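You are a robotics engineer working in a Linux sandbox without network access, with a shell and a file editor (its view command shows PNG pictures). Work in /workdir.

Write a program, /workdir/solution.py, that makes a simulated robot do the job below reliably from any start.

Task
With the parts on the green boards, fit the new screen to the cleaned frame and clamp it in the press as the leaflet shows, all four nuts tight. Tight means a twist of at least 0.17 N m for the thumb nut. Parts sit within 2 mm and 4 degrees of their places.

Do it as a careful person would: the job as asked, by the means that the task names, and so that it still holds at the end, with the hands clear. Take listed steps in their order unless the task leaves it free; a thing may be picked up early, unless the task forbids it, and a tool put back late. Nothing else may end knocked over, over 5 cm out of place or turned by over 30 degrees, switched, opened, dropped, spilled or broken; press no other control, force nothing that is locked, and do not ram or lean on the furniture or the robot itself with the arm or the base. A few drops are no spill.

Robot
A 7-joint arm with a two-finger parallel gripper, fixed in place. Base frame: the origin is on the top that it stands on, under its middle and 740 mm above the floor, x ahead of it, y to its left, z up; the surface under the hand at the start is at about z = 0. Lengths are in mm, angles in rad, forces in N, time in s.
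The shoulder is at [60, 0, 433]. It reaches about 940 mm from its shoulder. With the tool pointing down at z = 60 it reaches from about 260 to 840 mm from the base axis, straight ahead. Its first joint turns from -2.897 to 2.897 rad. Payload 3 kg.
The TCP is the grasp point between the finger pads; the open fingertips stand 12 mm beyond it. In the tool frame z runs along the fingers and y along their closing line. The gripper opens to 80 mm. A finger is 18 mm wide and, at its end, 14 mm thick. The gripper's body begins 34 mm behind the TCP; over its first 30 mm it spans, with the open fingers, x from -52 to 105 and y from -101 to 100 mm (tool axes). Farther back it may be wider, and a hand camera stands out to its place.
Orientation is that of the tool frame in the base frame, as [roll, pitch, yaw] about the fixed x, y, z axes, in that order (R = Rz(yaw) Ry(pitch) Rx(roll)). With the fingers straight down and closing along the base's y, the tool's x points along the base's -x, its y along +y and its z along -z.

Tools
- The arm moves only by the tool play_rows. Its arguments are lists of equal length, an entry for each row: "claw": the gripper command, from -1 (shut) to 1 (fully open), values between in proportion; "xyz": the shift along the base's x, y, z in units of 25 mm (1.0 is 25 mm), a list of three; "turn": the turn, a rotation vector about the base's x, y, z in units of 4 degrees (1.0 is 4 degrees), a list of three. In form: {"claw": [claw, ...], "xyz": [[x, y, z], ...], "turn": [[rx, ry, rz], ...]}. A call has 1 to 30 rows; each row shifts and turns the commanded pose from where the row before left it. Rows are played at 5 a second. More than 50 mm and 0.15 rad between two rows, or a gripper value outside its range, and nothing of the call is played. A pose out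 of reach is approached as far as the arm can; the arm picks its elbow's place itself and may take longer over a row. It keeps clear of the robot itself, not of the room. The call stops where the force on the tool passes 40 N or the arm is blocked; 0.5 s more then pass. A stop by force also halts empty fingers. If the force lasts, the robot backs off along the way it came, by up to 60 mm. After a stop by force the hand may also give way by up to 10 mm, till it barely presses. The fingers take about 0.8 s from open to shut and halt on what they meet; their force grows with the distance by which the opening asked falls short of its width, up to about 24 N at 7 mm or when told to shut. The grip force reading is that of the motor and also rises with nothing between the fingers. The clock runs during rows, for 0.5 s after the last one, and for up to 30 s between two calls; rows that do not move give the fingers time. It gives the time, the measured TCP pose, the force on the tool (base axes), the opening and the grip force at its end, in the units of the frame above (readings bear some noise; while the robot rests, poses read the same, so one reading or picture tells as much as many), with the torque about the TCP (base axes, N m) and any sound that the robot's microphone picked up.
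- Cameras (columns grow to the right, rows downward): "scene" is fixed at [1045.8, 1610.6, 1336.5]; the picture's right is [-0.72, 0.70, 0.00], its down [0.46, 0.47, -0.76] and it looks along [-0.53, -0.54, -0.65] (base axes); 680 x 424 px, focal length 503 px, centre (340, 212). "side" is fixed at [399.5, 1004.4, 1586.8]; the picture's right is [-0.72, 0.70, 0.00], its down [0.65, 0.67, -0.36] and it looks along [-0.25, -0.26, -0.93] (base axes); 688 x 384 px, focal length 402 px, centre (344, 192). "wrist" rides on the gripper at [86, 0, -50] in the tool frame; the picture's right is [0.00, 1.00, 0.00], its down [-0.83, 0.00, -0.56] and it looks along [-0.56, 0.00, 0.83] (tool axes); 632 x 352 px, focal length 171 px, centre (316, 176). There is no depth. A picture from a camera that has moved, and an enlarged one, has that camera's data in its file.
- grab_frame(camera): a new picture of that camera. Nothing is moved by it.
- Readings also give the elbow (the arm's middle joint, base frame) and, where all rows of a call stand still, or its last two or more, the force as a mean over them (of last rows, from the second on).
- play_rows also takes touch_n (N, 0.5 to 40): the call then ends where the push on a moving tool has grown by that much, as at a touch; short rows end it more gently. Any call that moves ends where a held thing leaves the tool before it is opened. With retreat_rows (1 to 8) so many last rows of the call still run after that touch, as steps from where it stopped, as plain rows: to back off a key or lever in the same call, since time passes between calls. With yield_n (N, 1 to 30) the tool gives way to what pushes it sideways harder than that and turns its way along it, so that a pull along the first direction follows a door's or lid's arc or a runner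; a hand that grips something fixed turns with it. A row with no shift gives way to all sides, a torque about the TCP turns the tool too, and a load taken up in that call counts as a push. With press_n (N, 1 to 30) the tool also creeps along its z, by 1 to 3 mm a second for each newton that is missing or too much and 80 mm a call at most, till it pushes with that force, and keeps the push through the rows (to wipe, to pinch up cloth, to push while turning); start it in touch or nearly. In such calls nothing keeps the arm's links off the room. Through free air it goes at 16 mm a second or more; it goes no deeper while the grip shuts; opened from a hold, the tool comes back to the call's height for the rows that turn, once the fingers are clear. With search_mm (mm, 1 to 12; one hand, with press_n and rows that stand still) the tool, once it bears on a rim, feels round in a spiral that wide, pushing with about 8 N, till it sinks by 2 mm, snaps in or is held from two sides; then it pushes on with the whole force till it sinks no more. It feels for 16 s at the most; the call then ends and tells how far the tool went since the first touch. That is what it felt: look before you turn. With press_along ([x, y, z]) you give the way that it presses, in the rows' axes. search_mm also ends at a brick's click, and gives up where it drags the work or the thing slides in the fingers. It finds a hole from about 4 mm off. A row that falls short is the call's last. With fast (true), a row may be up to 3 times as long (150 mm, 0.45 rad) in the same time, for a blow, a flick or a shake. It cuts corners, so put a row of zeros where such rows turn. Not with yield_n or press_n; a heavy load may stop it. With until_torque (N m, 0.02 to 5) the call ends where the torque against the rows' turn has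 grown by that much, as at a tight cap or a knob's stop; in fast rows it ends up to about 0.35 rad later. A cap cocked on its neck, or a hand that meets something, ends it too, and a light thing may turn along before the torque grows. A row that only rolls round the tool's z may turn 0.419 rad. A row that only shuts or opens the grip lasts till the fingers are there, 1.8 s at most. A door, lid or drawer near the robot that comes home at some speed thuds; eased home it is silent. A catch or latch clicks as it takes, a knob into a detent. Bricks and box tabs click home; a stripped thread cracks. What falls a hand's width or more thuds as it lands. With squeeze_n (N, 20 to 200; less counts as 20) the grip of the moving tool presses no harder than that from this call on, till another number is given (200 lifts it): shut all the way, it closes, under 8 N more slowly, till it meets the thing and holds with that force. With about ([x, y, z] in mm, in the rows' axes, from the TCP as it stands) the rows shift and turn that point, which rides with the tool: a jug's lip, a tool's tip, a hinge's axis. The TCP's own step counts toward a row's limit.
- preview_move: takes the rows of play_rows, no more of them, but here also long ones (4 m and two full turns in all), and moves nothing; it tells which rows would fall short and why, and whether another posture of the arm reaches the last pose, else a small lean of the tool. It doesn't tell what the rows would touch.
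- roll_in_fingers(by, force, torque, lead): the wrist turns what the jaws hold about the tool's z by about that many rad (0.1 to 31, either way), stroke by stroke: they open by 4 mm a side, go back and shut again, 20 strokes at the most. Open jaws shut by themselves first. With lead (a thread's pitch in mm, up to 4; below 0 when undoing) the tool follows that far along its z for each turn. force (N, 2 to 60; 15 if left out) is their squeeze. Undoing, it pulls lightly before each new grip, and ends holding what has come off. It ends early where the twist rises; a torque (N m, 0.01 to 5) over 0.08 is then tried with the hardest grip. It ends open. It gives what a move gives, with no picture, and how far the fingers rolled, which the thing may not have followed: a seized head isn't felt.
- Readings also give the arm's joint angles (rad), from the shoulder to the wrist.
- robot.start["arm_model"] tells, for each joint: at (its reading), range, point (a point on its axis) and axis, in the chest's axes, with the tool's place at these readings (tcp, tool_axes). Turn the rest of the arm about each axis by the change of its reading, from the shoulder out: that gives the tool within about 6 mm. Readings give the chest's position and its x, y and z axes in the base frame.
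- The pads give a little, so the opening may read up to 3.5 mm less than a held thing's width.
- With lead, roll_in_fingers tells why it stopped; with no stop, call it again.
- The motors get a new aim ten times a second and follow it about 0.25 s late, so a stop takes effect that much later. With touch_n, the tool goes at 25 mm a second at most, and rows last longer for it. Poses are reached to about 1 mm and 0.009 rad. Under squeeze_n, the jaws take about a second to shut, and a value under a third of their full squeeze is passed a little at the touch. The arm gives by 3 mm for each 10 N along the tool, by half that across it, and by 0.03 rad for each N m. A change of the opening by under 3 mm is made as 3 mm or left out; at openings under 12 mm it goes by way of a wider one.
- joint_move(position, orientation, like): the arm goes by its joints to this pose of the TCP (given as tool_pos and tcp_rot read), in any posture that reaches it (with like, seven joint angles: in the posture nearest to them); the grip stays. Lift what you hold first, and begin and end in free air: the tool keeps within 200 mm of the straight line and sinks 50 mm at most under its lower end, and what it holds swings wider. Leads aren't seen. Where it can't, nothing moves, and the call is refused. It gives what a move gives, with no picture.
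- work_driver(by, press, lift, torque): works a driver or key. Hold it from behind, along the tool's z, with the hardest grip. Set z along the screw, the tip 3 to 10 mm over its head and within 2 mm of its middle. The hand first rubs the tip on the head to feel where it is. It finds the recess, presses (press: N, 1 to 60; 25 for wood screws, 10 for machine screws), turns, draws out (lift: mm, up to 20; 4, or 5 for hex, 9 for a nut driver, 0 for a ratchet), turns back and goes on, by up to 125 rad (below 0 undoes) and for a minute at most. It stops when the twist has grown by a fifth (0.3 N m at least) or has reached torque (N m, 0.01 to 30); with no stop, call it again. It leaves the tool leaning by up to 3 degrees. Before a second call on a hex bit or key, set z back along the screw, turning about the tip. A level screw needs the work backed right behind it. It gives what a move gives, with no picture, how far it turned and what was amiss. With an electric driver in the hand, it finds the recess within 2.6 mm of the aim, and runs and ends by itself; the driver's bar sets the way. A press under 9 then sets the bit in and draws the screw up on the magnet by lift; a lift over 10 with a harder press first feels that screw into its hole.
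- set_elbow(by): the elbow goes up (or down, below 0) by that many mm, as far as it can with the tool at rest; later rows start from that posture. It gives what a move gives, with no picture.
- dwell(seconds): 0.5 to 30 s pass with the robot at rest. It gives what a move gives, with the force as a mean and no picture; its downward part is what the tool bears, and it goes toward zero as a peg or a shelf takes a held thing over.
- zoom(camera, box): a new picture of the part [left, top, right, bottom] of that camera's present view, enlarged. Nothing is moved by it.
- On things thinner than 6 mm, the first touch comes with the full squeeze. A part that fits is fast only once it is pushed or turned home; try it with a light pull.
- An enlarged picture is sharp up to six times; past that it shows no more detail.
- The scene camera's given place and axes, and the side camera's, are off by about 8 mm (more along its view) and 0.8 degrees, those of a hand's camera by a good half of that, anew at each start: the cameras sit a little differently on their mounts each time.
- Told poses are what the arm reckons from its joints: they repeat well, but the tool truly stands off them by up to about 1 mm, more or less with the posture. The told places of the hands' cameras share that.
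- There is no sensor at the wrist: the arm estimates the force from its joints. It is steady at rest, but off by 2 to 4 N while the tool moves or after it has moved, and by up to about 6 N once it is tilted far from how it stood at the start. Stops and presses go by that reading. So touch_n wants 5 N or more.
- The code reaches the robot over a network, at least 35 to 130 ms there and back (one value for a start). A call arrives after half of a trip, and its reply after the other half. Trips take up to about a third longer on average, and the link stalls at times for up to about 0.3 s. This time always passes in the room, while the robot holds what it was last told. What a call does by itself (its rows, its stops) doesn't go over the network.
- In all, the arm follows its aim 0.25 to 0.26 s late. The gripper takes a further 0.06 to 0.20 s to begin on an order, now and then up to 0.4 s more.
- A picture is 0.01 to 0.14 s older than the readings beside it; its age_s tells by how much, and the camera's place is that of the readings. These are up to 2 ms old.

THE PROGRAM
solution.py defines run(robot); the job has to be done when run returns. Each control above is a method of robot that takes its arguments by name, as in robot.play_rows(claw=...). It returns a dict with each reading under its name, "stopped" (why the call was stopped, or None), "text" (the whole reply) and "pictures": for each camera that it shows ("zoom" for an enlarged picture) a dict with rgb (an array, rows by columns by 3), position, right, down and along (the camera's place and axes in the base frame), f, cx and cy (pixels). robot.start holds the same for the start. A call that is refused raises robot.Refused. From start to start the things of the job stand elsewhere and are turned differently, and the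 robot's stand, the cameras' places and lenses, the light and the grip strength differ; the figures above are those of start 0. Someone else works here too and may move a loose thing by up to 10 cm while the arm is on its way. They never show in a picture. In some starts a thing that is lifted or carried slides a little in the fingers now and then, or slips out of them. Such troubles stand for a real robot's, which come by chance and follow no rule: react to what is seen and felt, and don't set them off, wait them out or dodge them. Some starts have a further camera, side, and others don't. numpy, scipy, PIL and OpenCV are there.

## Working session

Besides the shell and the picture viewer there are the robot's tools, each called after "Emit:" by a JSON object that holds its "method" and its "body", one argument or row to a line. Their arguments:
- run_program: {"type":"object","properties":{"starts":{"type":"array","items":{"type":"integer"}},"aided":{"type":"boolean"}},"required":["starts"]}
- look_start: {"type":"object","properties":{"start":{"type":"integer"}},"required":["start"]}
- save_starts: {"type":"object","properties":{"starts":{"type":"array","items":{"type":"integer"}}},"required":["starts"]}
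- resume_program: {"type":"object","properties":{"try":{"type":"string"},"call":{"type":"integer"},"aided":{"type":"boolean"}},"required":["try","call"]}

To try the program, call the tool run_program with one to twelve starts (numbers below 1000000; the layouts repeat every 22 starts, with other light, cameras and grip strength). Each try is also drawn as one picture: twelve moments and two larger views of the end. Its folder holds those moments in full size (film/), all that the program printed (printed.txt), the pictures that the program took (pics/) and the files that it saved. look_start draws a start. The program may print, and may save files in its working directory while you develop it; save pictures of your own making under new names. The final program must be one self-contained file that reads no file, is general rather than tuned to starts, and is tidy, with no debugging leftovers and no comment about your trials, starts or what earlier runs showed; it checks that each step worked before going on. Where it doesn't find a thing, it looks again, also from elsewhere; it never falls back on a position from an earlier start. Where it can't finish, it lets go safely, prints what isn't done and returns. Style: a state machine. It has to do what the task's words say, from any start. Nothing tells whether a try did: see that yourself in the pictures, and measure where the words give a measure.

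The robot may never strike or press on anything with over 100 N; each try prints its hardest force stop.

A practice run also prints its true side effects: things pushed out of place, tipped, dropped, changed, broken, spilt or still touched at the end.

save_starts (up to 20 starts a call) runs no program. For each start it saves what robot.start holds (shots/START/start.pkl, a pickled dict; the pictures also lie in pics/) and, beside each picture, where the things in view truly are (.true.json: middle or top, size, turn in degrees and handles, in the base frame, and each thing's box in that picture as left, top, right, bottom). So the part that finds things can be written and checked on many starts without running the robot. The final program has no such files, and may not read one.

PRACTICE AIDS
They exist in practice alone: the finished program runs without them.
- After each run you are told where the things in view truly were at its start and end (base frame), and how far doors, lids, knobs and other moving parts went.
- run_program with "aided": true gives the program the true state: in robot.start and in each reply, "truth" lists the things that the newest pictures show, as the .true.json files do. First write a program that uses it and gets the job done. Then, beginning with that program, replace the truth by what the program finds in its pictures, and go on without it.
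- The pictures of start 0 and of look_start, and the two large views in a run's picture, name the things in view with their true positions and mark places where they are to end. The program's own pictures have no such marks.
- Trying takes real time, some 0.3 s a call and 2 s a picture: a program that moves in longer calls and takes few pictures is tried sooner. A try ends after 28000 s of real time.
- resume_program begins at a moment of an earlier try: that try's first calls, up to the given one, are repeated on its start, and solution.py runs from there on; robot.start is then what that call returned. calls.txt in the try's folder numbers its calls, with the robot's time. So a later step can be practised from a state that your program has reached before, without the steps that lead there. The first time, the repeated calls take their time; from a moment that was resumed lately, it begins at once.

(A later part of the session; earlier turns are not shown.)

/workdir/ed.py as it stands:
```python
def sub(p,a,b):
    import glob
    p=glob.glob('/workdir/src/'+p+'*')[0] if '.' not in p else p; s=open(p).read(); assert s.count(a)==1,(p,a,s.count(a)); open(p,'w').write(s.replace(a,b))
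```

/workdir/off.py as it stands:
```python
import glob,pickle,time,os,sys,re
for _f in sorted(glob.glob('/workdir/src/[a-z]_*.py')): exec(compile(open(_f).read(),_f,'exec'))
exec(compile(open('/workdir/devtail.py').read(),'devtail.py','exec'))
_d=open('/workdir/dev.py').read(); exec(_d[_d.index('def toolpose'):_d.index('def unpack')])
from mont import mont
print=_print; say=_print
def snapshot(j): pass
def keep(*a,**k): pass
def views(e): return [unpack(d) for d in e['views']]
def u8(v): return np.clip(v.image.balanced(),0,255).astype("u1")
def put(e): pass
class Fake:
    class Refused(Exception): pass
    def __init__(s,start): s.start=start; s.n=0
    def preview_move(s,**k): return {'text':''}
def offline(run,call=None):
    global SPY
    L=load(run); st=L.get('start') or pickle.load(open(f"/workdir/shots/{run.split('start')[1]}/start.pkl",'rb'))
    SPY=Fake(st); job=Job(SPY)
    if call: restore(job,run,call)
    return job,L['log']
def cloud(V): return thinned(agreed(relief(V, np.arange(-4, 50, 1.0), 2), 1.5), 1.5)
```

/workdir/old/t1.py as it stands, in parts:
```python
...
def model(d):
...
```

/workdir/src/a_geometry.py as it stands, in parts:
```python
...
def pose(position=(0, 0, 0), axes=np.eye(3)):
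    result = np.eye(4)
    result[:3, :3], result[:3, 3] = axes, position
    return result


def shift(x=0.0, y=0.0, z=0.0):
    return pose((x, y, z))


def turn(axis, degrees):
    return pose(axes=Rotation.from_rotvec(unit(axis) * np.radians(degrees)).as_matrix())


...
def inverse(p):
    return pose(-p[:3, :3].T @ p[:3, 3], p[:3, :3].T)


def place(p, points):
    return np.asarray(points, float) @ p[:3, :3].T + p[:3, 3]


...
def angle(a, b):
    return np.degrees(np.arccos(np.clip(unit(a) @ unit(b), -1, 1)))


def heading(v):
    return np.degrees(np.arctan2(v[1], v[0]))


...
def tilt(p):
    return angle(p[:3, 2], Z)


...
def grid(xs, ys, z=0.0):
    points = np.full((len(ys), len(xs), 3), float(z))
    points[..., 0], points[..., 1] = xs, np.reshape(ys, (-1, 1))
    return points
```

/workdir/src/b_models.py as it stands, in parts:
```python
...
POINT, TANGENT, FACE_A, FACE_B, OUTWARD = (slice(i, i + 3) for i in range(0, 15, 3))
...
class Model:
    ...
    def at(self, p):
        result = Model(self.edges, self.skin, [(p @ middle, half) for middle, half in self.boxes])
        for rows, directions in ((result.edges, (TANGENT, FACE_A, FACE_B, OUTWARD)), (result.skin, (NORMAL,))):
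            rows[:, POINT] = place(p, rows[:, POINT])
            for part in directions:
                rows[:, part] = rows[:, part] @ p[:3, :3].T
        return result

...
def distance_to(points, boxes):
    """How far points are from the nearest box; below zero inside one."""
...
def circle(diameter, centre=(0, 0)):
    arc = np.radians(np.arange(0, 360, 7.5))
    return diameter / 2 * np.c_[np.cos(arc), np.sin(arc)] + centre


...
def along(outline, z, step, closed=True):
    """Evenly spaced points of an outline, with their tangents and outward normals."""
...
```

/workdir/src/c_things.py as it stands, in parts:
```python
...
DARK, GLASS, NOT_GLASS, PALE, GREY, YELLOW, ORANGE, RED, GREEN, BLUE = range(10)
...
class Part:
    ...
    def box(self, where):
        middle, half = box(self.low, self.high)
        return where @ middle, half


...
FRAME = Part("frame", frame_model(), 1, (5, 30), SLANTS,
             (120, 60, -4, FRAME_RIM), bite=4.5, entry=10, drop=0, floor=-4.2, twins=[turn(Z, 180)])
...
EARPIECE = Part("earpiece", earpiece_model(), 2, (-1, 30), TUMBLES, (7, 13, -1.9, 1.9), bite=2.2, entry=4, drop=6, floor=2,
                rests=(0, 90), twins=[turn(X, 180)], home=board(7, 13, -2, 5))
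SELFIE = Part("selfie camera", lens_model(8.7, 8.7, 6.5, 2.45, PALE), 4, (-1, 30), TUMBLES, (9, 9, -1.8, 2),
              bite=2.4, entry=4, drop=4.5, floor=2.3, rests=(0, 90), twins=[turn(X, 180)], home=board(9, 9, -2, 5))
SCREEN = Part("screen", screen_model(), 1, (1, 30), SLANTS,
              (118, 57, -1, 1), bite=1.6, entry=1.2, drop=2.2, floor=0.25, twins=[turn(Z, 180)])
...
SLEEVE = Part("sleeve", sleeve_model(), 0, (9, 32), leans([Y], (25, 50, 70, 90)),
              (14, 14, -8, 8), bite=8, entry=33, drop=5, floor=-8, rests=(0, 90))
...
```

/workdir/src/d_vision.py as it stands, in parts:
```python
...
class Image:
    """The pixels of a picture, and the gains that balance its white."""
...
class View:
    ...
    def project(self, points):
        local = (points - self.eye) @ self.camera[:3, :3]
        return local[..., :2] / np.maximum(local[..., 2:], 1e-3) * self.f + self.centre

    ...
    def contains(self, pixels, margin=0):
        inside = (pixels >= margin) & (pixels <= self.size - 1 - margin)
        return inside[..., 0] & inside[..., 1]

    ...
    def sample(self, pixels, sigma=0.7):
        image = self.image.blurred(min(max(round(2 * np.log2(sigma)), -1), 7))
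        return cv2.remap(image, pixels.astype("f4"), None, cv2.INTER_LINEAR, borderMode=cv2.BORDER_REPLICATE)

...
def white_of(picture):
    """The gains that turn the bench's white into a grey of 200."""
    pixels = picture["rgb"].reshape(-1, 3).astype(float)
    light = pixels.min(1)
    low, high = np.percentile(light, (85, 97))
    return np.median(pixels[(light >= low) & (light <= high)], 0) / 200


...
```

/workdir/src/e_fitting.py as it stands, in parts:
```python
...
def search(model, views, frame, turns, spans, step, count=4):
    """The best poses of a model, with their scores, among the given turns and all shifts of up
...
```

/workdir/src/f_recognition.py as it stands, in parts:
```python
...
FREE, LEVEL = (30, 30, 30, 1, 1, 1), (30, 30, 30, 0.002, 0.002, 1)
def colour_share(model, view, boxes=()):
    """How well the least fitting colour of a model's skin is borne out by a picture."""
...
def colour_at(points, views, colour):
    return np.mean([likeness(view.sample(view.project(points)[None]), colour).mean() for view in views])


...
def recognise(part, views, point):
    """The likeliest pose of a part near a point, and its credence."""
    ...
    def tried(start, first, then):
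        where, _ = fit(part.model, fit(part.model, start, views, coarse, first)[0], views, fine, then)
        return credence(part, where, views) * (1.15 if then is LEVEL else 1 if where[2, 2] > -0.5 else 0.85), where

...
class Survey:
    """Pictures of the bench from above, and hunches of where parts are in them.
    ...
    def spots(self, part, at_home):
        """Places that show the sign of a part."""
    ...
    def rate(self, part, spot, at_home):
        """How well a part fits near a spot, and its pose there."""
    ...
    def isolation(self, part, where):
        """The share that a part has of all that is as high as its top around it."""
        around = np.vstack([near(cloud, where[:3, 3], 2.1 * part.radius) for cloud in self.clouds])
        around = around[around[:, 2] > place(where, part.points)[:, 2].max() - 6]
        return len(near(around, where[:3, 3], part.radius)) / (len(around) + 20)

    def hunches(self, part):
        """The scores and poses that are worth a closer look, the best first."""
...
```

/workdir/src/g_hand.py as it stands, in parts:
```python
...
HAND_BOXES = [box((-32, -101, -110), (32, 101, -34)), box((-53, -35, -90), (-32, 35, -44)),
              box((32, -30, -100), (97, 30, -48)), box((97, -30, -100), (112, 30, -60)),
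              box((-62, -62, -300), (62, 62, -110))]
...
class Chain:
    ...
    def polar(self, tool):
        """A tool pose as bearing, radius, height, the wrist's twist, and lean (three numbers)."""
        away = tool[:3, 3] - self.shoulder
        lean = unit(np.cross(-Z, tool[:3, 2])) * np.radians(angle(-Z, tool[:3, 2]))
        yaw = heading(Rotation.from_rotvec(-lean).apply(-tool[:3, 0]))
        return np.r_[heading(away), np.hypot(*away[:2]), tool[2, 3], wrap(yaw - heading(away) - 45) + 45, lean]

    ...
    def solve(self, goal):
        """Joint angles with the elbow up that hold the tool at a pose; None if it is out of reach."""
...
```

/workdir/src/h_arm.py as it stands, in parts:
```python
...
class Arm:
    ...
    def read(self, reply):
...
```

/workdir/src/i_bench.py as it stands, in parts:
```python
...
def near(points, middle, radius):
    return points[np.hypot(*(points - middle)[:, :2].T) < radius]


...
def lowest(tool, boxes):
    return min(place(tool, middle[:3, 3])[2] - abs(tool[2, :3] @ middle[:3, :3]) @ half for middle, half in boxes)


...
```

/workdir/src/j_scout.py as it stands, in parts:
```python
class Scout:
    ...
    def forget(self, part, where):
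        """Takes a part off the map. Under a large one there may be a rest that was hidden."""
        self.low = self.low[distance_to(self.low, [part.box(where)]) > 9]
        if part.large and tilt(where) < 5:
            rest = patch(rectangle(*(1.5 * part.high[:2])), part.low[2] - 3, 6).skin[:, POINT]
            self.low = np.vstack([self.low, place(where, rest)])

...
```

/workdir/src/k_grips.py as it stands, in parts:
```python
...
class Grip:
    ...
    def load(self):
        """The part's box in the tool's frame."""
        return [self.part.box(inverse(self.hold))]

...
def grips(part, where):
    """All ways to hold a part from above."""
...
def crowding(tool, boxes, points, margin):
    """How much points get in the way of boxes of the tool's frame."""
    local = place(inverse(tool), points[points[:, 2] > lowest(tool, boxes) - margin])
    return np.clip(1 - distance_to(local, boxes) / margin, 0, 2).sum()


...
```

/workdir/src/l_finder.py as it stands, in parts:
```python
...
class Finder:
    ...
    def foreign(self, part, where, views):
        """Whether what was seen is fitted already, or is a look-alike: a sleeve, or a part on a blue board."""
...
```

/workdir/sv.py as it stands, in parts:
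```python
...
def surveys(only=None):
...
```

View /workdir/v/a.png

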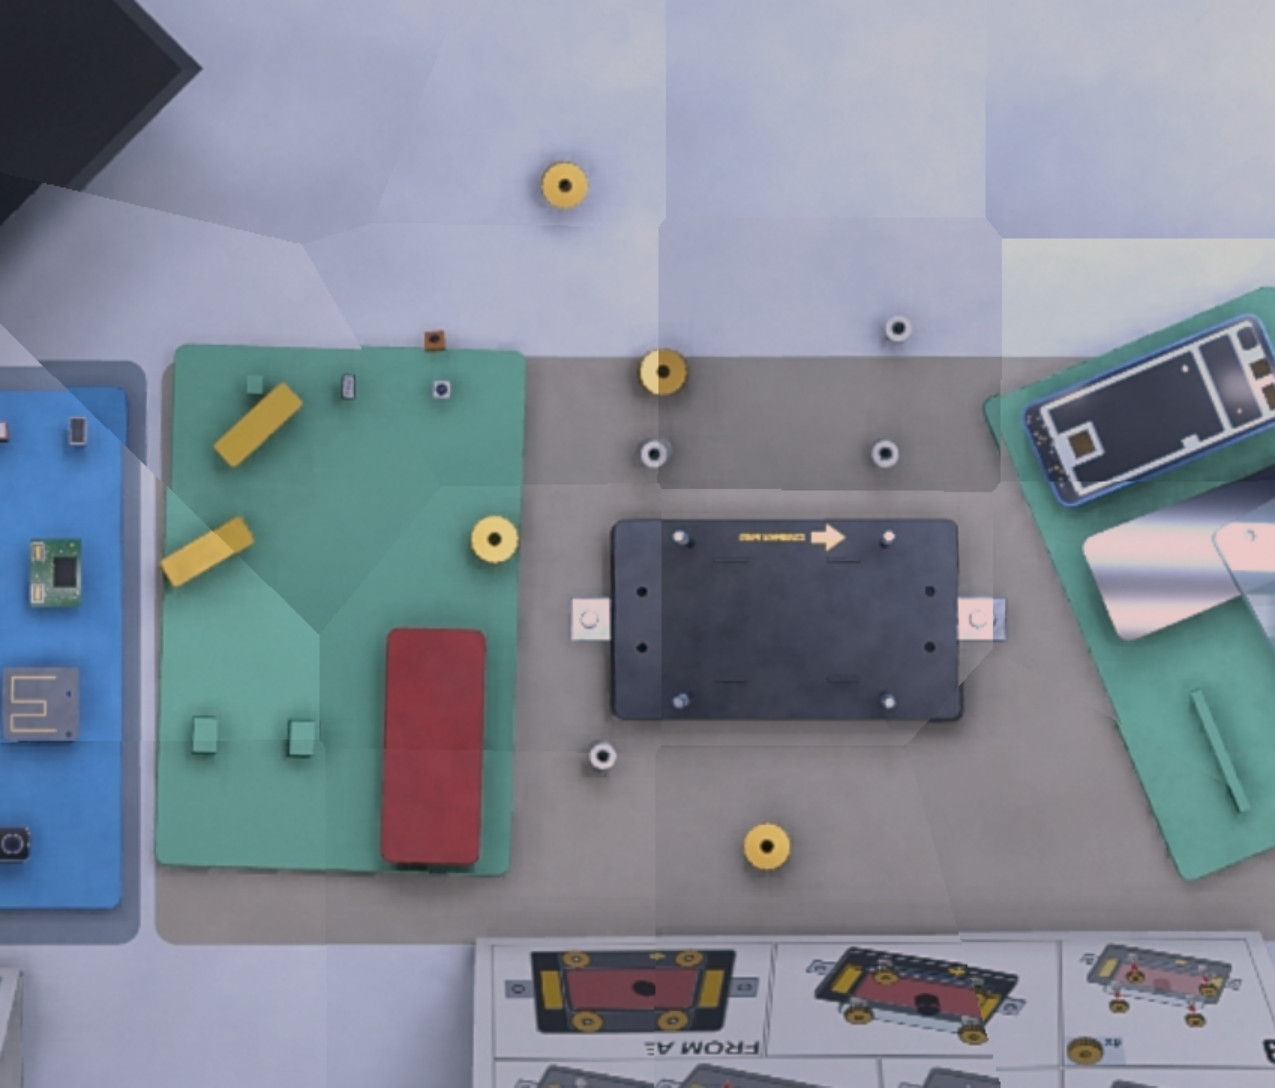

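```bash
cd /workdir; cat src/d_vision.py | sed -n 1,75p; cat src/i_bench.py; cat > q3.py <<'E'
exec(open('t.py').read().split("if __name__")[0])
job,L=offline('054_start128',335); S=job.scout.surveys[0]; P=job.scout.press
print(job.camera.white)
for part,x in ((EARPIECE,-234),(SELFIE,-184)):
  p=place(P,(x,124,3)); print(p)
  sp=[s for s in S.spots(part,True)]; d=[np.hypot(*(s-p)[:2]) for s in sp]; i=np.argmin(d); print(len(sp),i,d[i]); sc,w=S.rate(part,sp[i],True); print(sc,w[:3,3])
  vs=sorted([v for v in S.views if v.contains(v.project(p),5)],key=lambda v:np.linalg.norm(v.eye-p))[:3]
  print([(round(colour_share(part.home.at(w),v),2),round(colour_share(part.model.at(w),v),2), v.sample(v.project(p+(12,0,0))[None,None])[0,0]) for v in vs])
job,L=offline('054_start129',519); e=L[40]; where=e['where']; part=SCREEN; job.scout.forget(part,where); pts=np.vstack([cloud(views(e)),job.scout.low])
points = near(pts, where[:3, 3], 160); points = points[(distance_to(points, [part.box(where)]) > 2.5) & (points[:, 2] > 7)]
seen=set()
for g in grips(part,where):
    T=where@g.hold; k=tuple(np.round(job.arm.chain.polar(T)[[1,3,4,5]]*(.1,.1,20,20)))
    if k in seen: continue
    seen.add(k); lo=job.arm.chain.solve(T); hi=job.arm.chain.solve(shift(z=50)@T)
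    if lo is not None or angle(T[:3,2],-Z)<1:
        loc=place(inverse(T),points); dd=distance_to(loc,HAND_BOXES)
        print(job.arm.chain.polar(T)[:4],'lean %.0f'%angle(T[:3,2],-Z),lo,hi is not None,'crowd %.0f'%crowding(T,HAND_BOXES,points,6), 'low %.0f'%lowest(T,HAND_BOXES), points[dd<3][:2].ravel())
print(job.arm.chain.low,job.arm.chain.high)
E
cat > q5.py <<'E'
exec(open('off.py').read())
job,L=offline('054_start123',1120); S=job.scout.surveys[0]; P=job.scout.press
G=place(P,grid(np.arange(-520,100,.8),np.arange(-420,0,.8),3))
best=np.full(G.shape[:2],1e9); out=np.zeros(G.shape[:2]+(3,),'u1')
for v in S.views:
    px=v.project(G); d=np.where(v.contains(px),np.linalg.norm(G-v.eye,axis=2),1e9); im=cv2.remap(u8(v),np.float32(px[...,0]),np.float32(px[...,1]),cv2.INTER_LINEAR)
    m=d<best; out[m]=im[m]; best[m]=d[m]
out=np.ascontiguousarray(out)
T=place(inverse(P),job.scout.tall)
for p in T[np.argsort(T[:,2])]: cv2.circle(out,(int((p[0]+520)/.8),int((p[1]+420)/.8)),1,(255,int(np.clip(p[2],0,255)),0),-1)
cv2.circle(out,(int((-244.6+520)/.8),int((-262+420)/.8)),15,(0,0,255),1)
s=pickle.load(open('runs/054_start123/log.pkl','rb'))
from PIL import Image
im=Image.open(sorted(glob.glob('runs/054_start123/film/*'))[-1]).convert('RGB'); print(sorted(glob.glob('runs/054_start123/film/*'))[-3:], im.size)
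im=np.array(im.resize((int(im.width*525/im.height),525)))
cv2.imwrite('v/a.png',np.hstack([out[::-1],im])[...,::-1])
E
python3 q3.py > o1.txt 2>&1 & python3 q5.py; wait; cat o1.txt
```

```text
# ----------------------------------------------------------------------------------------------
# Pictures: projection, colours, heights from several views, and the fitting of models.
# ----------------------------------------------------------------------------------------------

class Image:
    """The pixels of a picture, and the gains that balance its white."""

    def __init__(self, rgb, white):
        self.rgb, self.white = np.asarray(rgb, "u1"), np.float32(white)

    def balanced(self):
        return cv2.transform(np.float32(self.rgb), np.diag(1 / self.white))

    @functools.lru_cache(maxsize=15)
    def blurred(self, level):
        return cv2.GaussianBlur(self.balanced(), (0, 0), 2 ** (level / 2))


class View:
    """A picture with the pose of the camera, and of the tool that carried it."""

    def __init__(self, picture, camera, tool, white):
        self.image = Image(picture["rgb"], white)
        self.size = np.array(self.image.rgb.shape[1::-1])
        self.f = picture["f"]
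        self.centre = np.array([picture["cx"], picture["cy"]]) - 0.5
        self.camera, self.tool = camera, tool

    @property
    def eye(self):
        return self.camera[:3, 3]

    def within(self, frame):
        """The same picture, with its camera told in another frame."""
        other = copy.copy(self)
        other.camera = inverse(frame) @ self.camera
        return other

    def project(self, points):
        local = (points - self.eye) @ self.camera[:3, :3]
        return local[..., :2] / np.maximum(local[..., 2:], 1e-3) * self.f + self.centre

    def rays(self, pixels):
        flat = (pixels - self.centre) / self.f
        return np.concatenate([flat, np.ones_like(flat[..., :1])], -1) @ self.camera[:3, :3].T

    def at_height(self, pixels, z):
        rays = self.rays(pixels)
        return self.eye + rays * ((z - self.eye[2]) / np.minimum(rays[..., 2], -1e-3))[..., None]

    def contains(self, pixels, margin=0):
        inside = (pixels >= margin) & (pixels <= self.size - 1 - margin)
        return inside[..., 0] & inside[..., 1]

    def scale(self, point):
        """Pixels to a millimetre at a point."""
        return self.f / max((point - self.eye) @ self.camera[:3, 2], 1.0)

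    def sample(self, pixels, sigma=0.7):
        image = self.image.blurred(min(max(round(2 * np.log2(sigma)), -1), 7))
        return cv2.remap(image, pixels.astype("f4"), None, cv2.INTER_LINEAR, borderMode=cv2.BORDER_REPLICATE)

    def homography(self, z):
        """From a level plane at height z to the picture."""
        lens = np.array([[self.f, 0, self.centre[0]], [0, self.f, self.centre[1]], [0, 0, 1]])
        return lens @ self.camera[:3, :3].T @ np.c_[X, Y, z * Z - self.eye]


def likeness(image, colour):
    """How well, from 0 to 1, the pixels of a white-balanced picture pass for a colour."""
    def above(values, low, high):
        return np.clip((values - low) / (high - low), 0, 1)



# ----------------------------------------------------------------------------------------------
# What stands on the bench, as points, and ways through the room that keep clear of it.
# ----------------------------------------------------------------------------------------------

STAND = box((-215, -145, 65), (155, 220, 105))


def thinned(points, cell):
    return points[np.unique(np.round(points / cell), axis=0, return_index=True)[1]]


def near(points, middle, radius):
    return points[np.hypot(*(points - middle)[:, :2].T) < radius]


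def agreed(clouds, radius):
    """The points that the relief of another view bears out."""
    trees = [cKDTree(cloud) for cloud in clouds]
    kept = []
    for cloud in clouds:
        votes = sum(np.isfinite(tree.query(cloud, [3], distance_upper_bound=radius)[0][:, 0]) for tree in trees)
        kept.append(cloud[votes >= 2])
    return np.vstack(kept)


def clusters(points, gap):
    """The points in groups that lie more than a gap apart."""
    pairs = cKDTree(points).query_pairs(gap, output_type="ndarray")
    links = coo_matrix((np.ones(len(pairs)), pairs.T), (len(points),) * 2)
    count, labels = connected_components(links, directed=False)
    return [points[labels == label] for label in range(count)]


def tall_things(points):
    """The outsides of leaflets and other large things, closed down to the bench."""
    hulls = [np.zeros((0, 3))]
    points = thinned(points[(points[:, 2] > 28) & (distance_to(points, [STAND]) > 25)], 5)
    for group in clusters(points, 12):
        if (group[:, 2] > 80).sum() > 100:
            hull = ConvexHull(np.vstack([group, group * (1, 1, 0)]), qhull_options="QJ")
            low, high = hull.min_bound - 20, hull.max_bound + 20
            cells = np.mgrid[low[0]:high[0]:7, low[1]:high[1]:7, 20:high[2]:7].reshape(3, -1).T
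            outside = np.full(len(cells), -np.inf)
            for face in hull.equations:
                outside = np.maximum(outside, cells @ face[:3] + face[3])
            hulls.append(cells[abs(outside) < 5])
    return np.vstack(hulls)


def back_wall(press, things):
    """The wall that runs along the bench, taken to be close behind the things that stand on it."""
    behind = place(inverse(press), things)[:, 1].min(initial=-300) - 45
    return place(press, grid(np.arange(-700, 600, 20), np.arange(20, 760, 20), behind).reshape(-1, 3)[:, [0, 2, 1]])


def box_skin(middle, half, step):
    outline = rectangle(2 * half[0], 2 * half[1])
    return place(middle, (wall(outline, -half[2], half[2], step) + patch(outline, half[2], step)).skin[:, POINT])


def robot_skin(shoulder):
    """The stand and the arm's foot."""
    return np.vstack([box_skin(*STAND, 8), wall(circle(150, shoulder[:2]), 105, shoulder[2] + 70, 12).skin[:, POINT]])


def lowest(tool, boxes):
    return min(place(tool, middle[:3, 3])[2] - abs(tool[2, :3] @ middle[:3, :3]) @ half for middle, half in boxes)


def clearance(tool, boxes, points, limit):
    """How far boxes of the tool's frame are from the bench and from points, up to a limit."""
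    bottom = lowest(tool, boxes)
    local = place(inverse(tool), points[points[:, 2] > bottom - limit])
    result = min(bottom, limit)
    for middle, half in boxes:
        close = local[(abs(local - middle[:3, 3]) < abs(middle[:3, :3]) @ half + limit).all(1)]
        result = distance_to(close, [(middle, half)]).min(initial=result)
    return result
['runs/054_start123/film/09_1550s.png', 'runs/054_start123/film/10_2011s.png', 'runs/054_start123/film/11_2311s.png'] (640, 400)
[1.1 1.3 1.3]
[312.7 141.4  15.3]
150 14 3.9742149776316067
0.07863632 [313.2 140.1  13.4]
[(np.float32(0.19), np.float32(0.15), array([ 85.7, 132.2, 126.9], dtype=float32)), (np.float32(0.2), np.float32(0.24), array([ 82.2, 128.7, 122.9], dtype=float32)), (np.float32(0.29), np.float32(0.5), array([ 85.3, 131.7, 125.8], dtype=float32))]
[348.0 176.8  15.3]
150 77 2.5987267584470426
0.19215621 [349.1 174.4  15.8]
[(np.float32(0.1), np.float32(0.94), array([ 87.6, 135.0, 129.5], dtype=float32)), (np.float32(0.15), np.float32(0.83), array([ 91.9, 139.5, 134.3], dtype=float32)), (np.float32(0.23), np.float32(0.73), array([ 91.2, 138.9, 133.2], dtype=float32))]
[-63.6 826.1  27.1  16.8] lean 0 None False crowd 4 low 61 [ 416.6 -703.3   60.0  417.3 -704.0   60.0]
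[-63.8 816.6  27.1  17.0] lean 0 None False crowd 14 low 61 [ 410.6 -697.3   60.0  409.2 -695.8   60.0]
[-63.4 835.7  27.1  16.6] lean 0 None False crowd 0 low 61 []
[-64.0 807.0  27.1  17.2] lean 0 None False crowd 23 low 61 [ 402.8 -689.1   60.0  404.7 -691.3   60.0]
[-63.2 845.3  27.1  16.4] lean 0 None False crowd 0 low 61 []
[-64.2 795.6  27.0  17.5] lean 0 None False crowd 32 low 61 [ 396.6 -683.0   60.0  396.9 -681.5   58.0]
[-63.0 856.8  27.1  16.2] lean 0 None False crowd 0 low 61 []
[-64.3 793.5  27.8  17.5] lean 8 [-1.1  1.4  0.0  0.8  0.0  0.8 -0.3] True crowd 38 low 57 [ 396.6 -683.0   60.0  396.9 -681.5   58.0]
[-63.9 812.8  27.5  17.1] lean 16 [-1.2  1.5  0.1  0.8  0.0  0.6 -0.4] True crowd 60 low 47 [ 395.9 -682.1   60.0  399.0 -685.2   60.0]
[-64.1 802.7  27.9  17.3] lean 16 [-1.2  1.4  0.1  0.9  0.0  0.6 -0.4] True crowd 62 low 47 [ 396.6 -683.0   60.0  396.9 -681.5   58.0]
[-64.4 790.9  27.7  17.6] lean 16 [-1.2  1.3  0.1  1.0  0.0  0.5 -0.4] True crowd 40 low 47 [ 396.6 -683.0   60.0  396.9 -681.5   58.0]
[-63.7 819.9  28.3  17.0] lean 26 [-1.2  1.4  0.2  0.9  0.0  0.4 -0.4] True crowd 84 low 29 [ 396.6 -683.0   60.0  396.9 -681.5   58.0]
[-63.9 809.2  28.6  17.2] lean 26 [-1.2  1.4  0.2  1.0  0.0  0.3 -0.4] True crowd 79 low 29 [ 396.6 -683.0   60.0  396.9 -681.5   58.0]
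[-63.5 830.7  28.1  16.7] lean 26 [-1.2  1.5  0.1  0.8  0.0  0.4 -0.4] True crowd 83 low 29 [ 396.6 -683.0   60.0  396.9 -681.5   58.0]
[-64.5 786.0  28.2  17.7] lean 26 [-1.3  1.3  0.2  1.2  0.0  0.2 -0.5] True crowd 25 low 29 [ 396.6 -683.0   60.0  396.9 -681.5   58.0]
[-63.6 826.1  27.1 196.8] lean 0 None False crowd 4 low 61 [ 416.6 -703.3   60.0  417.3 -704.0   60.0]
[-63.4 835.7  27.1 196.6] lean 0 None False crowd 0 low 61 []
[-63.8 816.6  27.1 197.0] lean 0 None False crowd 14 low 61 [ 410.6 -697.3   60.0  409.2 -695.8   60.0]
[-63.2 845.3  27.1 196.4] lean 0 None False crowd 0 low 61 []
[-64.0 807.0  27.1 197.2] lean 0 None False crowd 23 low 61 [ 402.8 -689.1   60.0  404.7 -691.3   60.0]
[-63.0 856.8  27.1 196.2] lean 0 None False crowd 0 low 61 []
[-64.2 795.6  27.0 197.5] lean 0 None False crowd 32 low 61 [ 396.6 -683.0   60.0  396.9 -681.5   58.0]
[-64.3 793.5  27.8 197.5] lean 8 [-1.1  1.4  0.0  0.8  0.0  0.8 -3.5] True crowd 38 low 57 [ 396.6 -683.0   60.0  396.9 -681.5   58.0]
[-63.9 812.8  27.5 197.1] lean 16 [-1.2  1.5  0.1  0.8 -0.0  0.6 -3.5] True crowd 66 low 51 [ 396.6 -683.0   60.0  396.9 -681.5   58.0]
[-64.1 802.7  27.9 197.3] lean 16 [-1.2  1.4  0.1  0.9 -0.0  0.6 -3.5] True crowd 62 low 52 [ 396.6 -683.0   60.0  396.9 -681.5   58.0]
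[-64.4 790.9  27.7 197.6] lean 16 [-1.2  1.3  0.1  1.0 -0.0  0.5 -3.5] True crowd 40 low 51 [ 396.6 -683.0   60.0  396.9 -681.5   58.0]
[-63.7 819.9  28.3 197.0] lean 26 [-1.3  1.5  0.3  0.9 -0.1  0.4 -3.5] True crowd 85 low 45 [ 396.6 -683.0   60.0  396.9 -681.5   58.0]
[-63.5 830.7  28.1 196.7] lean 26 [-1.3  1.5  0.3  0.8 -0.2  0.4 -3.5] True crowd 83 low 44 [ 396.6 -683.0   60.0  396.9 -681.5   58.0]
[-63.9 809.2  28.6 197.2] lean 26 [-1.3  1.4  0.2  1.0 -0.1  0.3 -3.5] True crowd 79 low 45 [ 396.6 -683.0   60.0  396.9 -681.5   58.0]
[-64.5 786.0  28.2 197.7] lean 26 [-1.3  1.3  0.2  1.2 -0.1  0.2 -3.5] True crowd 25 low 44 [ 396.6 -683.0   60.0  396.9 -681.5   58.0]
[-2.9 -1.7 -2.9  0.1 -2.9 -0.6 -3.6] [2.9 1.7 2.9 3.0 2.9 3.1 2.1]
```

View /workdir/v/a.png

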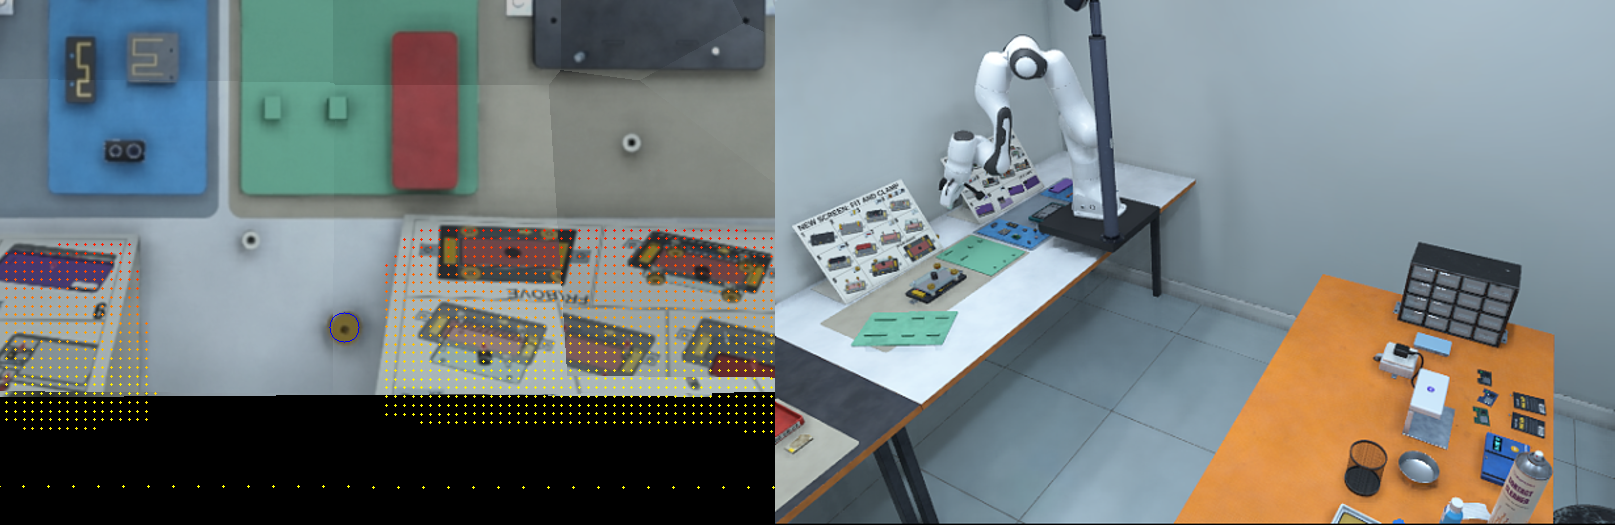

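```bash
cd /workdir; sed -n 75,100p src/d_vision.py; grep -n "GREEN\|BLUE" src/*.py | cut -c1-170; grep -n "def along" -A14 src/b_models.py; cat > q3.py <<'E'
exec(open('off.py').read())
for run in sorted(glob.glob('runs/05[14]_*'))+sorted(glob.glob('runs/049_*')):
    run=run[5:]; L=load(run,('pre earpiece','pre selfie camera'))['log']; es=[e for e in L if e['tag'] in('pre earpiece','pre selfie camera')]
    if es:
        e=es[0]; v=views(e)[0]; print(run,np.median(v.sample(v.project(place(e['where'],EARPIECE.home.skin[:,POINT]))[None])[0],0), v.image.white)
E
timeout 100 python3 q3.py
```

```text
    hue, saturation, value = np.moveaxis(cv2.cvtColor(np.float32(image), cv2.COLOR_RGB2HSV), -1, 0)
    if colour in (DARK, GLASS, NOT_GLASS):
        dark = above(value, 120, 80) * above(saturation * value, 40, 25)
        glass = np.maximum(dark, above(abs(hue - 220), 35, 25) * above(saturation, 0.15, 0.25))
        return {DARK: dark, GLASS: glass, NOT_GLASS: 1 - glass}[colour]
    if colour == GREY:
        return above(saturation, 0.45, 0.3)
    if colour == PALE:
        return above(value, 55, 95) * above(saturation, 0.28, 0.18)
    middle, width = {YELLOW: (48, 11), ORANGE: (24, 7), RED: (0, 10), GREEN: (150, 18), BLUE: (210, 15)}[colour]
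    vivid = above(saturation, 0.2, 0.3) if colour == GREEN else above(saturation, 0.28, 0.42)
    return above(abs(wrap(hue - middle)), width + 6, width) * vivid * above(value, 25, 45)


def white_of(picture):
    """The gains that turn the bench's white into a grey of 200."""
    pixels = picture["rgb"].reshape(-1, 3).astype(float)
    light = pixels.min(1)
    low, high = np.percentile(light, (85, 97))
    return np.median(pixels[(light >= low) & (light <= high)], 0) / 200


def relief(views, heights, shrink):
    """Points on the edges that the views agree on, found by sweeping a level plane."""
    size = tuple(views[0].size // shrink)
src/c_things.py:8:DARK, GLASS, NOT_GLASS, PALE, GREY, YELLOW, ORANGE, RED, GREEN, BLUE = range(10)
src/c_things.py:99:    return skin_model(along(rectangle(length + 2 * gap, width + 2 * gap, gap), z, gap / 3)[0], Z, GREEN)
src/d_vision.py:85:    middle, width = {YELLOW: (48, 11), ORANGE: (24, 7), RED: (0, 10), GREEN: (150, 18), BLUE: (210, 15)}[colour]
src/d_vision.py:86:    vivid = above(saturation, 0.2, 0.3) if colour == GREEN else above(saturation, 0.28, 0.42)
src/f_recognition.py:111:            signs = -self.colour_map(GREEN)
src/l_finder.py:118:        return colour_at(place(where, part.home.skin[:, POINT]), views, BLUE) > 0.5
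95:def along(outline, z, step, closed=True):
96-    """Evenly spaced points of an outline, with their tangents and outward normals."""
97-    outline = np.asarray(outline, float)
98-    sides = (np.roll(outline, -1, 0) - outline)[:None if closed else -1]
99-    ends = np.cumsum(np.linalg.norm(sides, axis=1))
100-    count = max(int(round(ends[-1] / step)), 12 if closed else 2)
101-    at = (np.arange(count) + 0.5) * ends[-1] / count
102-    index = np.searchsorted(ends, at)
103-    tangents = np.c_[unit(sides)[index], np.zeros(count)]
104-    flat = outline[index] + sides[index] - tangents[:, :2] * (ends[index] - at)[:, None]
105-    return np.c_[flat, np.full(count, z)], tangents, np.cross(tangents, Z)
106-
107-
108-def mark(outline, z, step, contrast=0, facing=Z, closed=True):
109-    """An outline drawn on a face; contrast is 1 where it is brighter inside, -1 where darker."""
051_start110 [ 76.4 120.3 102.2] [0.9 1.0 1.1]
051_start111 [61.9 96.6 81.1] [1.0 1.1 1.2]
051_start114 [ 75.9 122.0 107.9] [0.9 1.0 1.1]
051_start117 [ 65.9 103.4  86.6] [0.9 0.9 1.0]
051_start119 [57.1 88.2 75.7] [1.1 1.2 1.2]
054_start120 [54.0 92.3 77.9] [0.8 0.8 0.9]
054_start121 [ 71.1 108.5  92.1] [1.0 1.2 1.3]
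054_start123 [ 65.0 107.6  95.4] [1.3 1.3 1.3]
054_start128 [41.5 65.9 58.3] [1.1 1.3 1.3]
054_start129 [ 64.5 100.6  84.9] [1.0 1.0 1.1]
049_start20 [ 80.3 123.8 103.9] [0.8 0.9 1.0]
049_start30 [ 79.6 126.1 109.2] [0.9 1.0 1.1]
049_start43 [ 66.4 101.4  84.1] [1.0 1.0 1.1]
049_start56 [ 74.1 115.3  96.7] [0.8 0.9 1.1]
049_start61 [ 72.5 111.6  95.1] [0.9 0.9 1.0]
049_start68 [ 76.7 109.2  93.9] [0.9 1.0 1.1]
049_start69 [ 68.5 109.9  94.8] [1.0 1.1 1.1]
049_start71 [111.2 168.5 139.0] [0.9 0.9 0.9]
049_start80 [ 66.7 102.1  88.1] [1.1 1.2 1.3]
049_start81 [ 68.8 109.5  97.0] [1.0 1.1 1.1]
```

```bash
cd /workdir; grep -n "white" src/h_arm.py; cat > q3.py <<'E'
exec(open('off.py').read())
np.set_printoptions(precision=2)
for run in sorted(glob.glob('runs/05[14]_*'))+sorted(glob.glob('runs/049_*')):
    f=open(run+'/seq.pkl','rb'); e=pickle.load(f); V=views(e)
    w=np.median([white_of(dict(rgb=v.image.rgb)) for v in V],0); w0=V[0].image.white
    print(run[5:],e['tag'],w0,w,w/w0)
E
timeout 100 python3 q3.py
cat > e_.py <<'E'
from ed import sub
sub('d_', 'GREEN: (150, 18)', 'GREEN: (158, 23)')
sub('f_', '''def credence(part, where, views, boxes=()):''', '''def distinctness(part, where, views):
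    """From 0 to 1: the dark earpiece can be told only by its grille, or where what is around it isn't dark."""
    if part is not EARPIECE:
        return 1.0
    dark = colour_at(along(circle(21), 0, 2)[0] + where[:3, 3], views, DARK)
    return max(1 - 2 * dark, grille_seen(where, views) * (tilt(where) < 45), 0.2)


def grille_seen(where, views):
    return colour_at(place(where, grid((-1, 0, 1), range(-4, 5), 1.9).reshape(-1, 3)), views, PALE)


def credence(part, where, views, boxes=()):''')
sub('f_', '''    _, best = max(results, key=lambda result: result[0])
    results += [tried(best @ twin''', '''    score, best = max(results, key=lambda result: result[0])
    if part.large and 0.1 < score < 0.45:
        yaws, slopes = heading(best[:3, 0]) + np.array([-5, 0, 5]), range(-32, 33, 8)
        propped = [turn(Z, yaw) @ turn(Y, a) @ turn(X, b) for yaw, a, b in itertools.product(yaws, slopes, slopes)]
        guesses = search(part.model, views, pose(best[:3, 3]), propped, (12, 12, 14), step, 3)
        results += [tried(where, FREE, FREE) for _, where in guesses]
        _, best = max(results, key=lambda result: result[0])
    results += [tried(best @ twin''')
sub('f_', '''else best, score

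''', '''else best, score * distinctness(part, best, views)

''')
sub('f_', '''        if part is SLEEVE:
            score *= 0.5 + self.isolation(part, where)
''', '''        else:
            score *= 0.5 + self.isolation(part, where) if part is SLEEVE else distinctness(part, where, views)
''')
sub('l_', '''            grille = place(where, grid((-1, 0, 1), range(-4, 5), 1.9).reshape(-1, 3))
            seen = max(beliefs) > 0.26 or (part is EARPIECE and colour_at(grille, views, PALE) > 0.5)
''', '''            seen = max(beliefs) > 0.26 or (part is EARPIECE and grille_seen(where, views) > 0.5)
''')
sub('l_', '''        return colour_at(place(where, part.home.skin[:, POINT]), views, BLUE) > 0.5
''', '''        rings = place(where, part.home.skin[:, POINT]), along(circle(56), -10, 4)[0] + where[:3, 3]
        return max(colour_at(ring, views, BLUE) for ring in rings) > 0.5
''')
sub('l_', "credible = 0.42 if part is SLEEVE else 0.33", "credible = 0.42 if part in (SLEEVE, EARPIECE) else 0.33")
sub('z_', '''        if over_seat:
            self.finder.left.append((self.part, self.goal))
        else:
''', '''        if over_seat:
            self.finder.left.append((self.part, self.goal))
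        elif np.hypot(*(below - self.where)[:2, 3]) < 8:
            self.finder.left.append((self.part, self.where))
        else:
''')
sub('z_', '''first in its seat if it was over that."""''', '''first in its seat or where it had lain if it was over one of those."""''')
E
python3 e_.py
cat > q5.py <<'E'
exec(open('off.py').read())
job,L=offline('054_start128',335); S=job.scout.surveys[0]; P=job.scout.press
t=time.time()
for part in (EARPIECE,SELFIE): print([(round(float(s),2),place(inverse(P),w[:3,3])) for s,w in S.hunches(part)[:4]])
print(time.time()-t)
for li in (17,22,34,38):
    e=load('054_start126')['log'][li]; t=time.time(); w,b=recognise(FRAME,views(e),e['point']); print(li,w[:3,3],tilt(w),heading(w[:3,0]),b,time.time()-t)
for run,r in (('054_start120',[24,28,29,31,32,33,34,40,50,51,53,66,70,71]),('054_start128',[24,25,31,32,35,55,58,72,83])):
    L=load(run)['log']
    for li in r:
        e=L[li]; V=views(e); w=e['where']
        if e['tag']=='look earpiece': print(run,li,'%.2f %.2f'%(credence(EARPIECE,w,V),distinctness(EARPIECE,w,V)), job.finder.foreign(EARPIECE,w,V), '%.2f'%colour_at(along(circle(56), -10, 4)[0] + w[:3, 3],V,BLUE))
E
cat > q6.py <<'E'
exec(open('off.py').read())
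L=load('054_start120',('around',))['log']
e=[e for e in L if e['tag']=='around'][0]; t=time.time(); S=Survey(views(e),*e['args'])
print([(round(float(s),2),w[:3,3]) for s,w in S.hunches(EARPIECE)[:8]],time.time()-t)
E
python3 q6.py > o1.txt 2>&1 & python3 q5.py; wait; cat o1.txt
```

```text
189:        self.white = white_of(picture)
193:        return View(picture, self.arm.tool @ self.mount, self.arm.tool, self.white)
051_start110 survey [0.88 1.00 1.09] [0.98 1.14 1.25] [1.11 1.13 1.14]
051_start111 survey [1.00 1.09 1.17] [1.06 1.14 1.21] [1.06 1.05 1.03]
051_start114 survey [0.94 1.01 1.05] [0.99 1.11 1.22] [1.06 1.10 1.15]
051_start116 survey [1.04 1.10 1.16] [1.02 1.08 1.16] [0.98 0.99 1.00]
051_start117 survey [0.87 0.94 1.03] [0.87 0.94 1.02] [1.00 1.00 1.00]
051_start119 survey [1.12 1.16 1.23] [1.06 1.11 1.16] [0.96 0.96 0.95]
054_start120 survey [0.77 0.83 0.87] [0.81 0.89 0.95] [1.05 1.06 1.10]
054_start121 survey [1.04 1.15 1.26] [1.12 1.23 1.27] [1.07 1.06 1.01]
054_start123 survey [1.27 1.27 1.27] [1.15 1.23 1.27] [0.90 0.97 1.00]
054_start126 survey [0.99 1.03 1.03] [1.10 1.16 1.19] [1.11 1.12 1.14]
054_start128 survey [1.09 1.27 1.27] [1.03 1.21 1.27] [0.95 0.95 1.00]
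054_start129 survey [0.99 1.05 1.12] [0.96 1.04 1.10] [0.97 0.99 0.99]
049_start20 survey [0.81 0.89 1.00] [0.88 0.97 1.09] [1.09 1.08 1.09]
049_start30 survey [0.92 1.01 1.08] [1.02 1.14 1.20] [1.11 1.12 1.11]
049_start43 survey [0.96 1.04 1.12] [1.00 1.08 1.15] [1.03 1.03 1.02]
049_start56 survey [0.81 0.93 1.05] [0.86 0.99 1.10] [1.06 1.06 1.05]
049_start61 survey [0.87 0.94 1.02] [0.88 0.96 1.04] [1.01 1.02 1.02]
049_start68 survey [0.90 1.00 1.09] [0.87 0.97 1.05] [0.96 0.97 0.97]
049_start69 survey [0.98 1.08 1.13] [0.98 1.08 1.15] [1.00 1.01 1.02]
049_start71 survey [0.86 0.89 0.94] [0.99 1.05 1.09] [1.16 1.17 1.17]
049_start79 survey [0.71 0.80 0.89] [0.78 0.88 0.95] [1.09 1.09 1.07]
049_start80 survey [1.10 1.20 1.27] [1.06 1.15 1.23] [0.97 0.96 0.97]
049_start81 survey [1.00 1.08 1.11] [1.08 1.17 1.22] [1.09 1.09 1.09]
049_start85 survey [0.95 1.02 1.10] [0.95 1.06 1.18] [1.01 1.03 1.07]
[(0.51, array([-234.9,  123.1,    0.3])), (0.33, array([-184.7,  118.7,    1.9])), (0.21, array([-384.0,   24.5,    2.7])), (0.2, array([-171.6,   37.0,    1.1]))]
[(1.43, array([-184.9,  121.5,    3.5])), (0.5, array([-237.7,  120.2,    5.1])), (0.28, array([131.7, 109.8,   5.2])), (0.2, array([150.9,  64.4,   5.1]))]
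12.373788118362427
17 [251.3 612.7  29.9] 21.099151731556397 78.35724165869787 0.8292790446345658 3.2959885597229004
22 [251.6 612.6  30.0] 21.16143591592199 78.21983132339322 0.8232087364167354 2.784151792526245
34 [251.8 612.6  29.3] 21.11402872972986 78.20418324575007 0.8258646737599782 2.722290515899658
38 [251.9 612.6  29.9] 21.140212825224793 78.20805464326378 0.8226612446027266 2.891592264175415
054_start120 24 0.65 0.99 False 0.00
054_start120 28 0.39 0.20 False 0.02
054_start120 29 0.35 0.20 False 0.00
054_start120 31 0.28 0.20 False 0.00
054_start120 32 0.35 0.22 False 0.03
054_start120 33 0.40 0.20 False 0.02
054_start120 34 0.38 0.20 False 0.01
054_start120 40 0.40 0.20 False 0.02
054_start120 50 0.35 0.20 False 0.06
054_start120 51 0.39 0.20 False 0.06
054_start120 53 0.35 0.20 False 0.05
054_start120 66 0.39 0.20 False 0.03
054_start120 70 0.47 0.20 False 0.03
054_start120 71 0.38 0.20 False 0.02
054_start128 24 0.38 0.20 True 0.82
054_start128 25 0.34 0.23 True 0.87
054_start128 31 0.35 0.47 False 0.00
054_start128 32 0.31 0.33 False 0.00
054_start128 35 0.38 0.47 False 0.00
054_start128 55 0.36 0.20 False 0.04
054_start128 58 0.36 0.20 False 0.03
054_start128 72 0.42 0.20 False 0.03
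054_start128 83 0.42 0.20 False 0.03
[(0.49, array([207.4, 808.2,   1.6])), (0.4, array([222.3, 696.0,   2.8])), (0.33, array([  9.4, 532.6,  11.5])), (0.24, array([130.5, 742.2,  20.2])), (0.24, array([101.8, 598.5,   2.8])), (0.23, array([135.7, 748.2,   1.6])), (0.22, array([151.8, 814.6,   2.8])), (0.22, array([168.8, 622.6,   9.7]))] 64.473459482193
```

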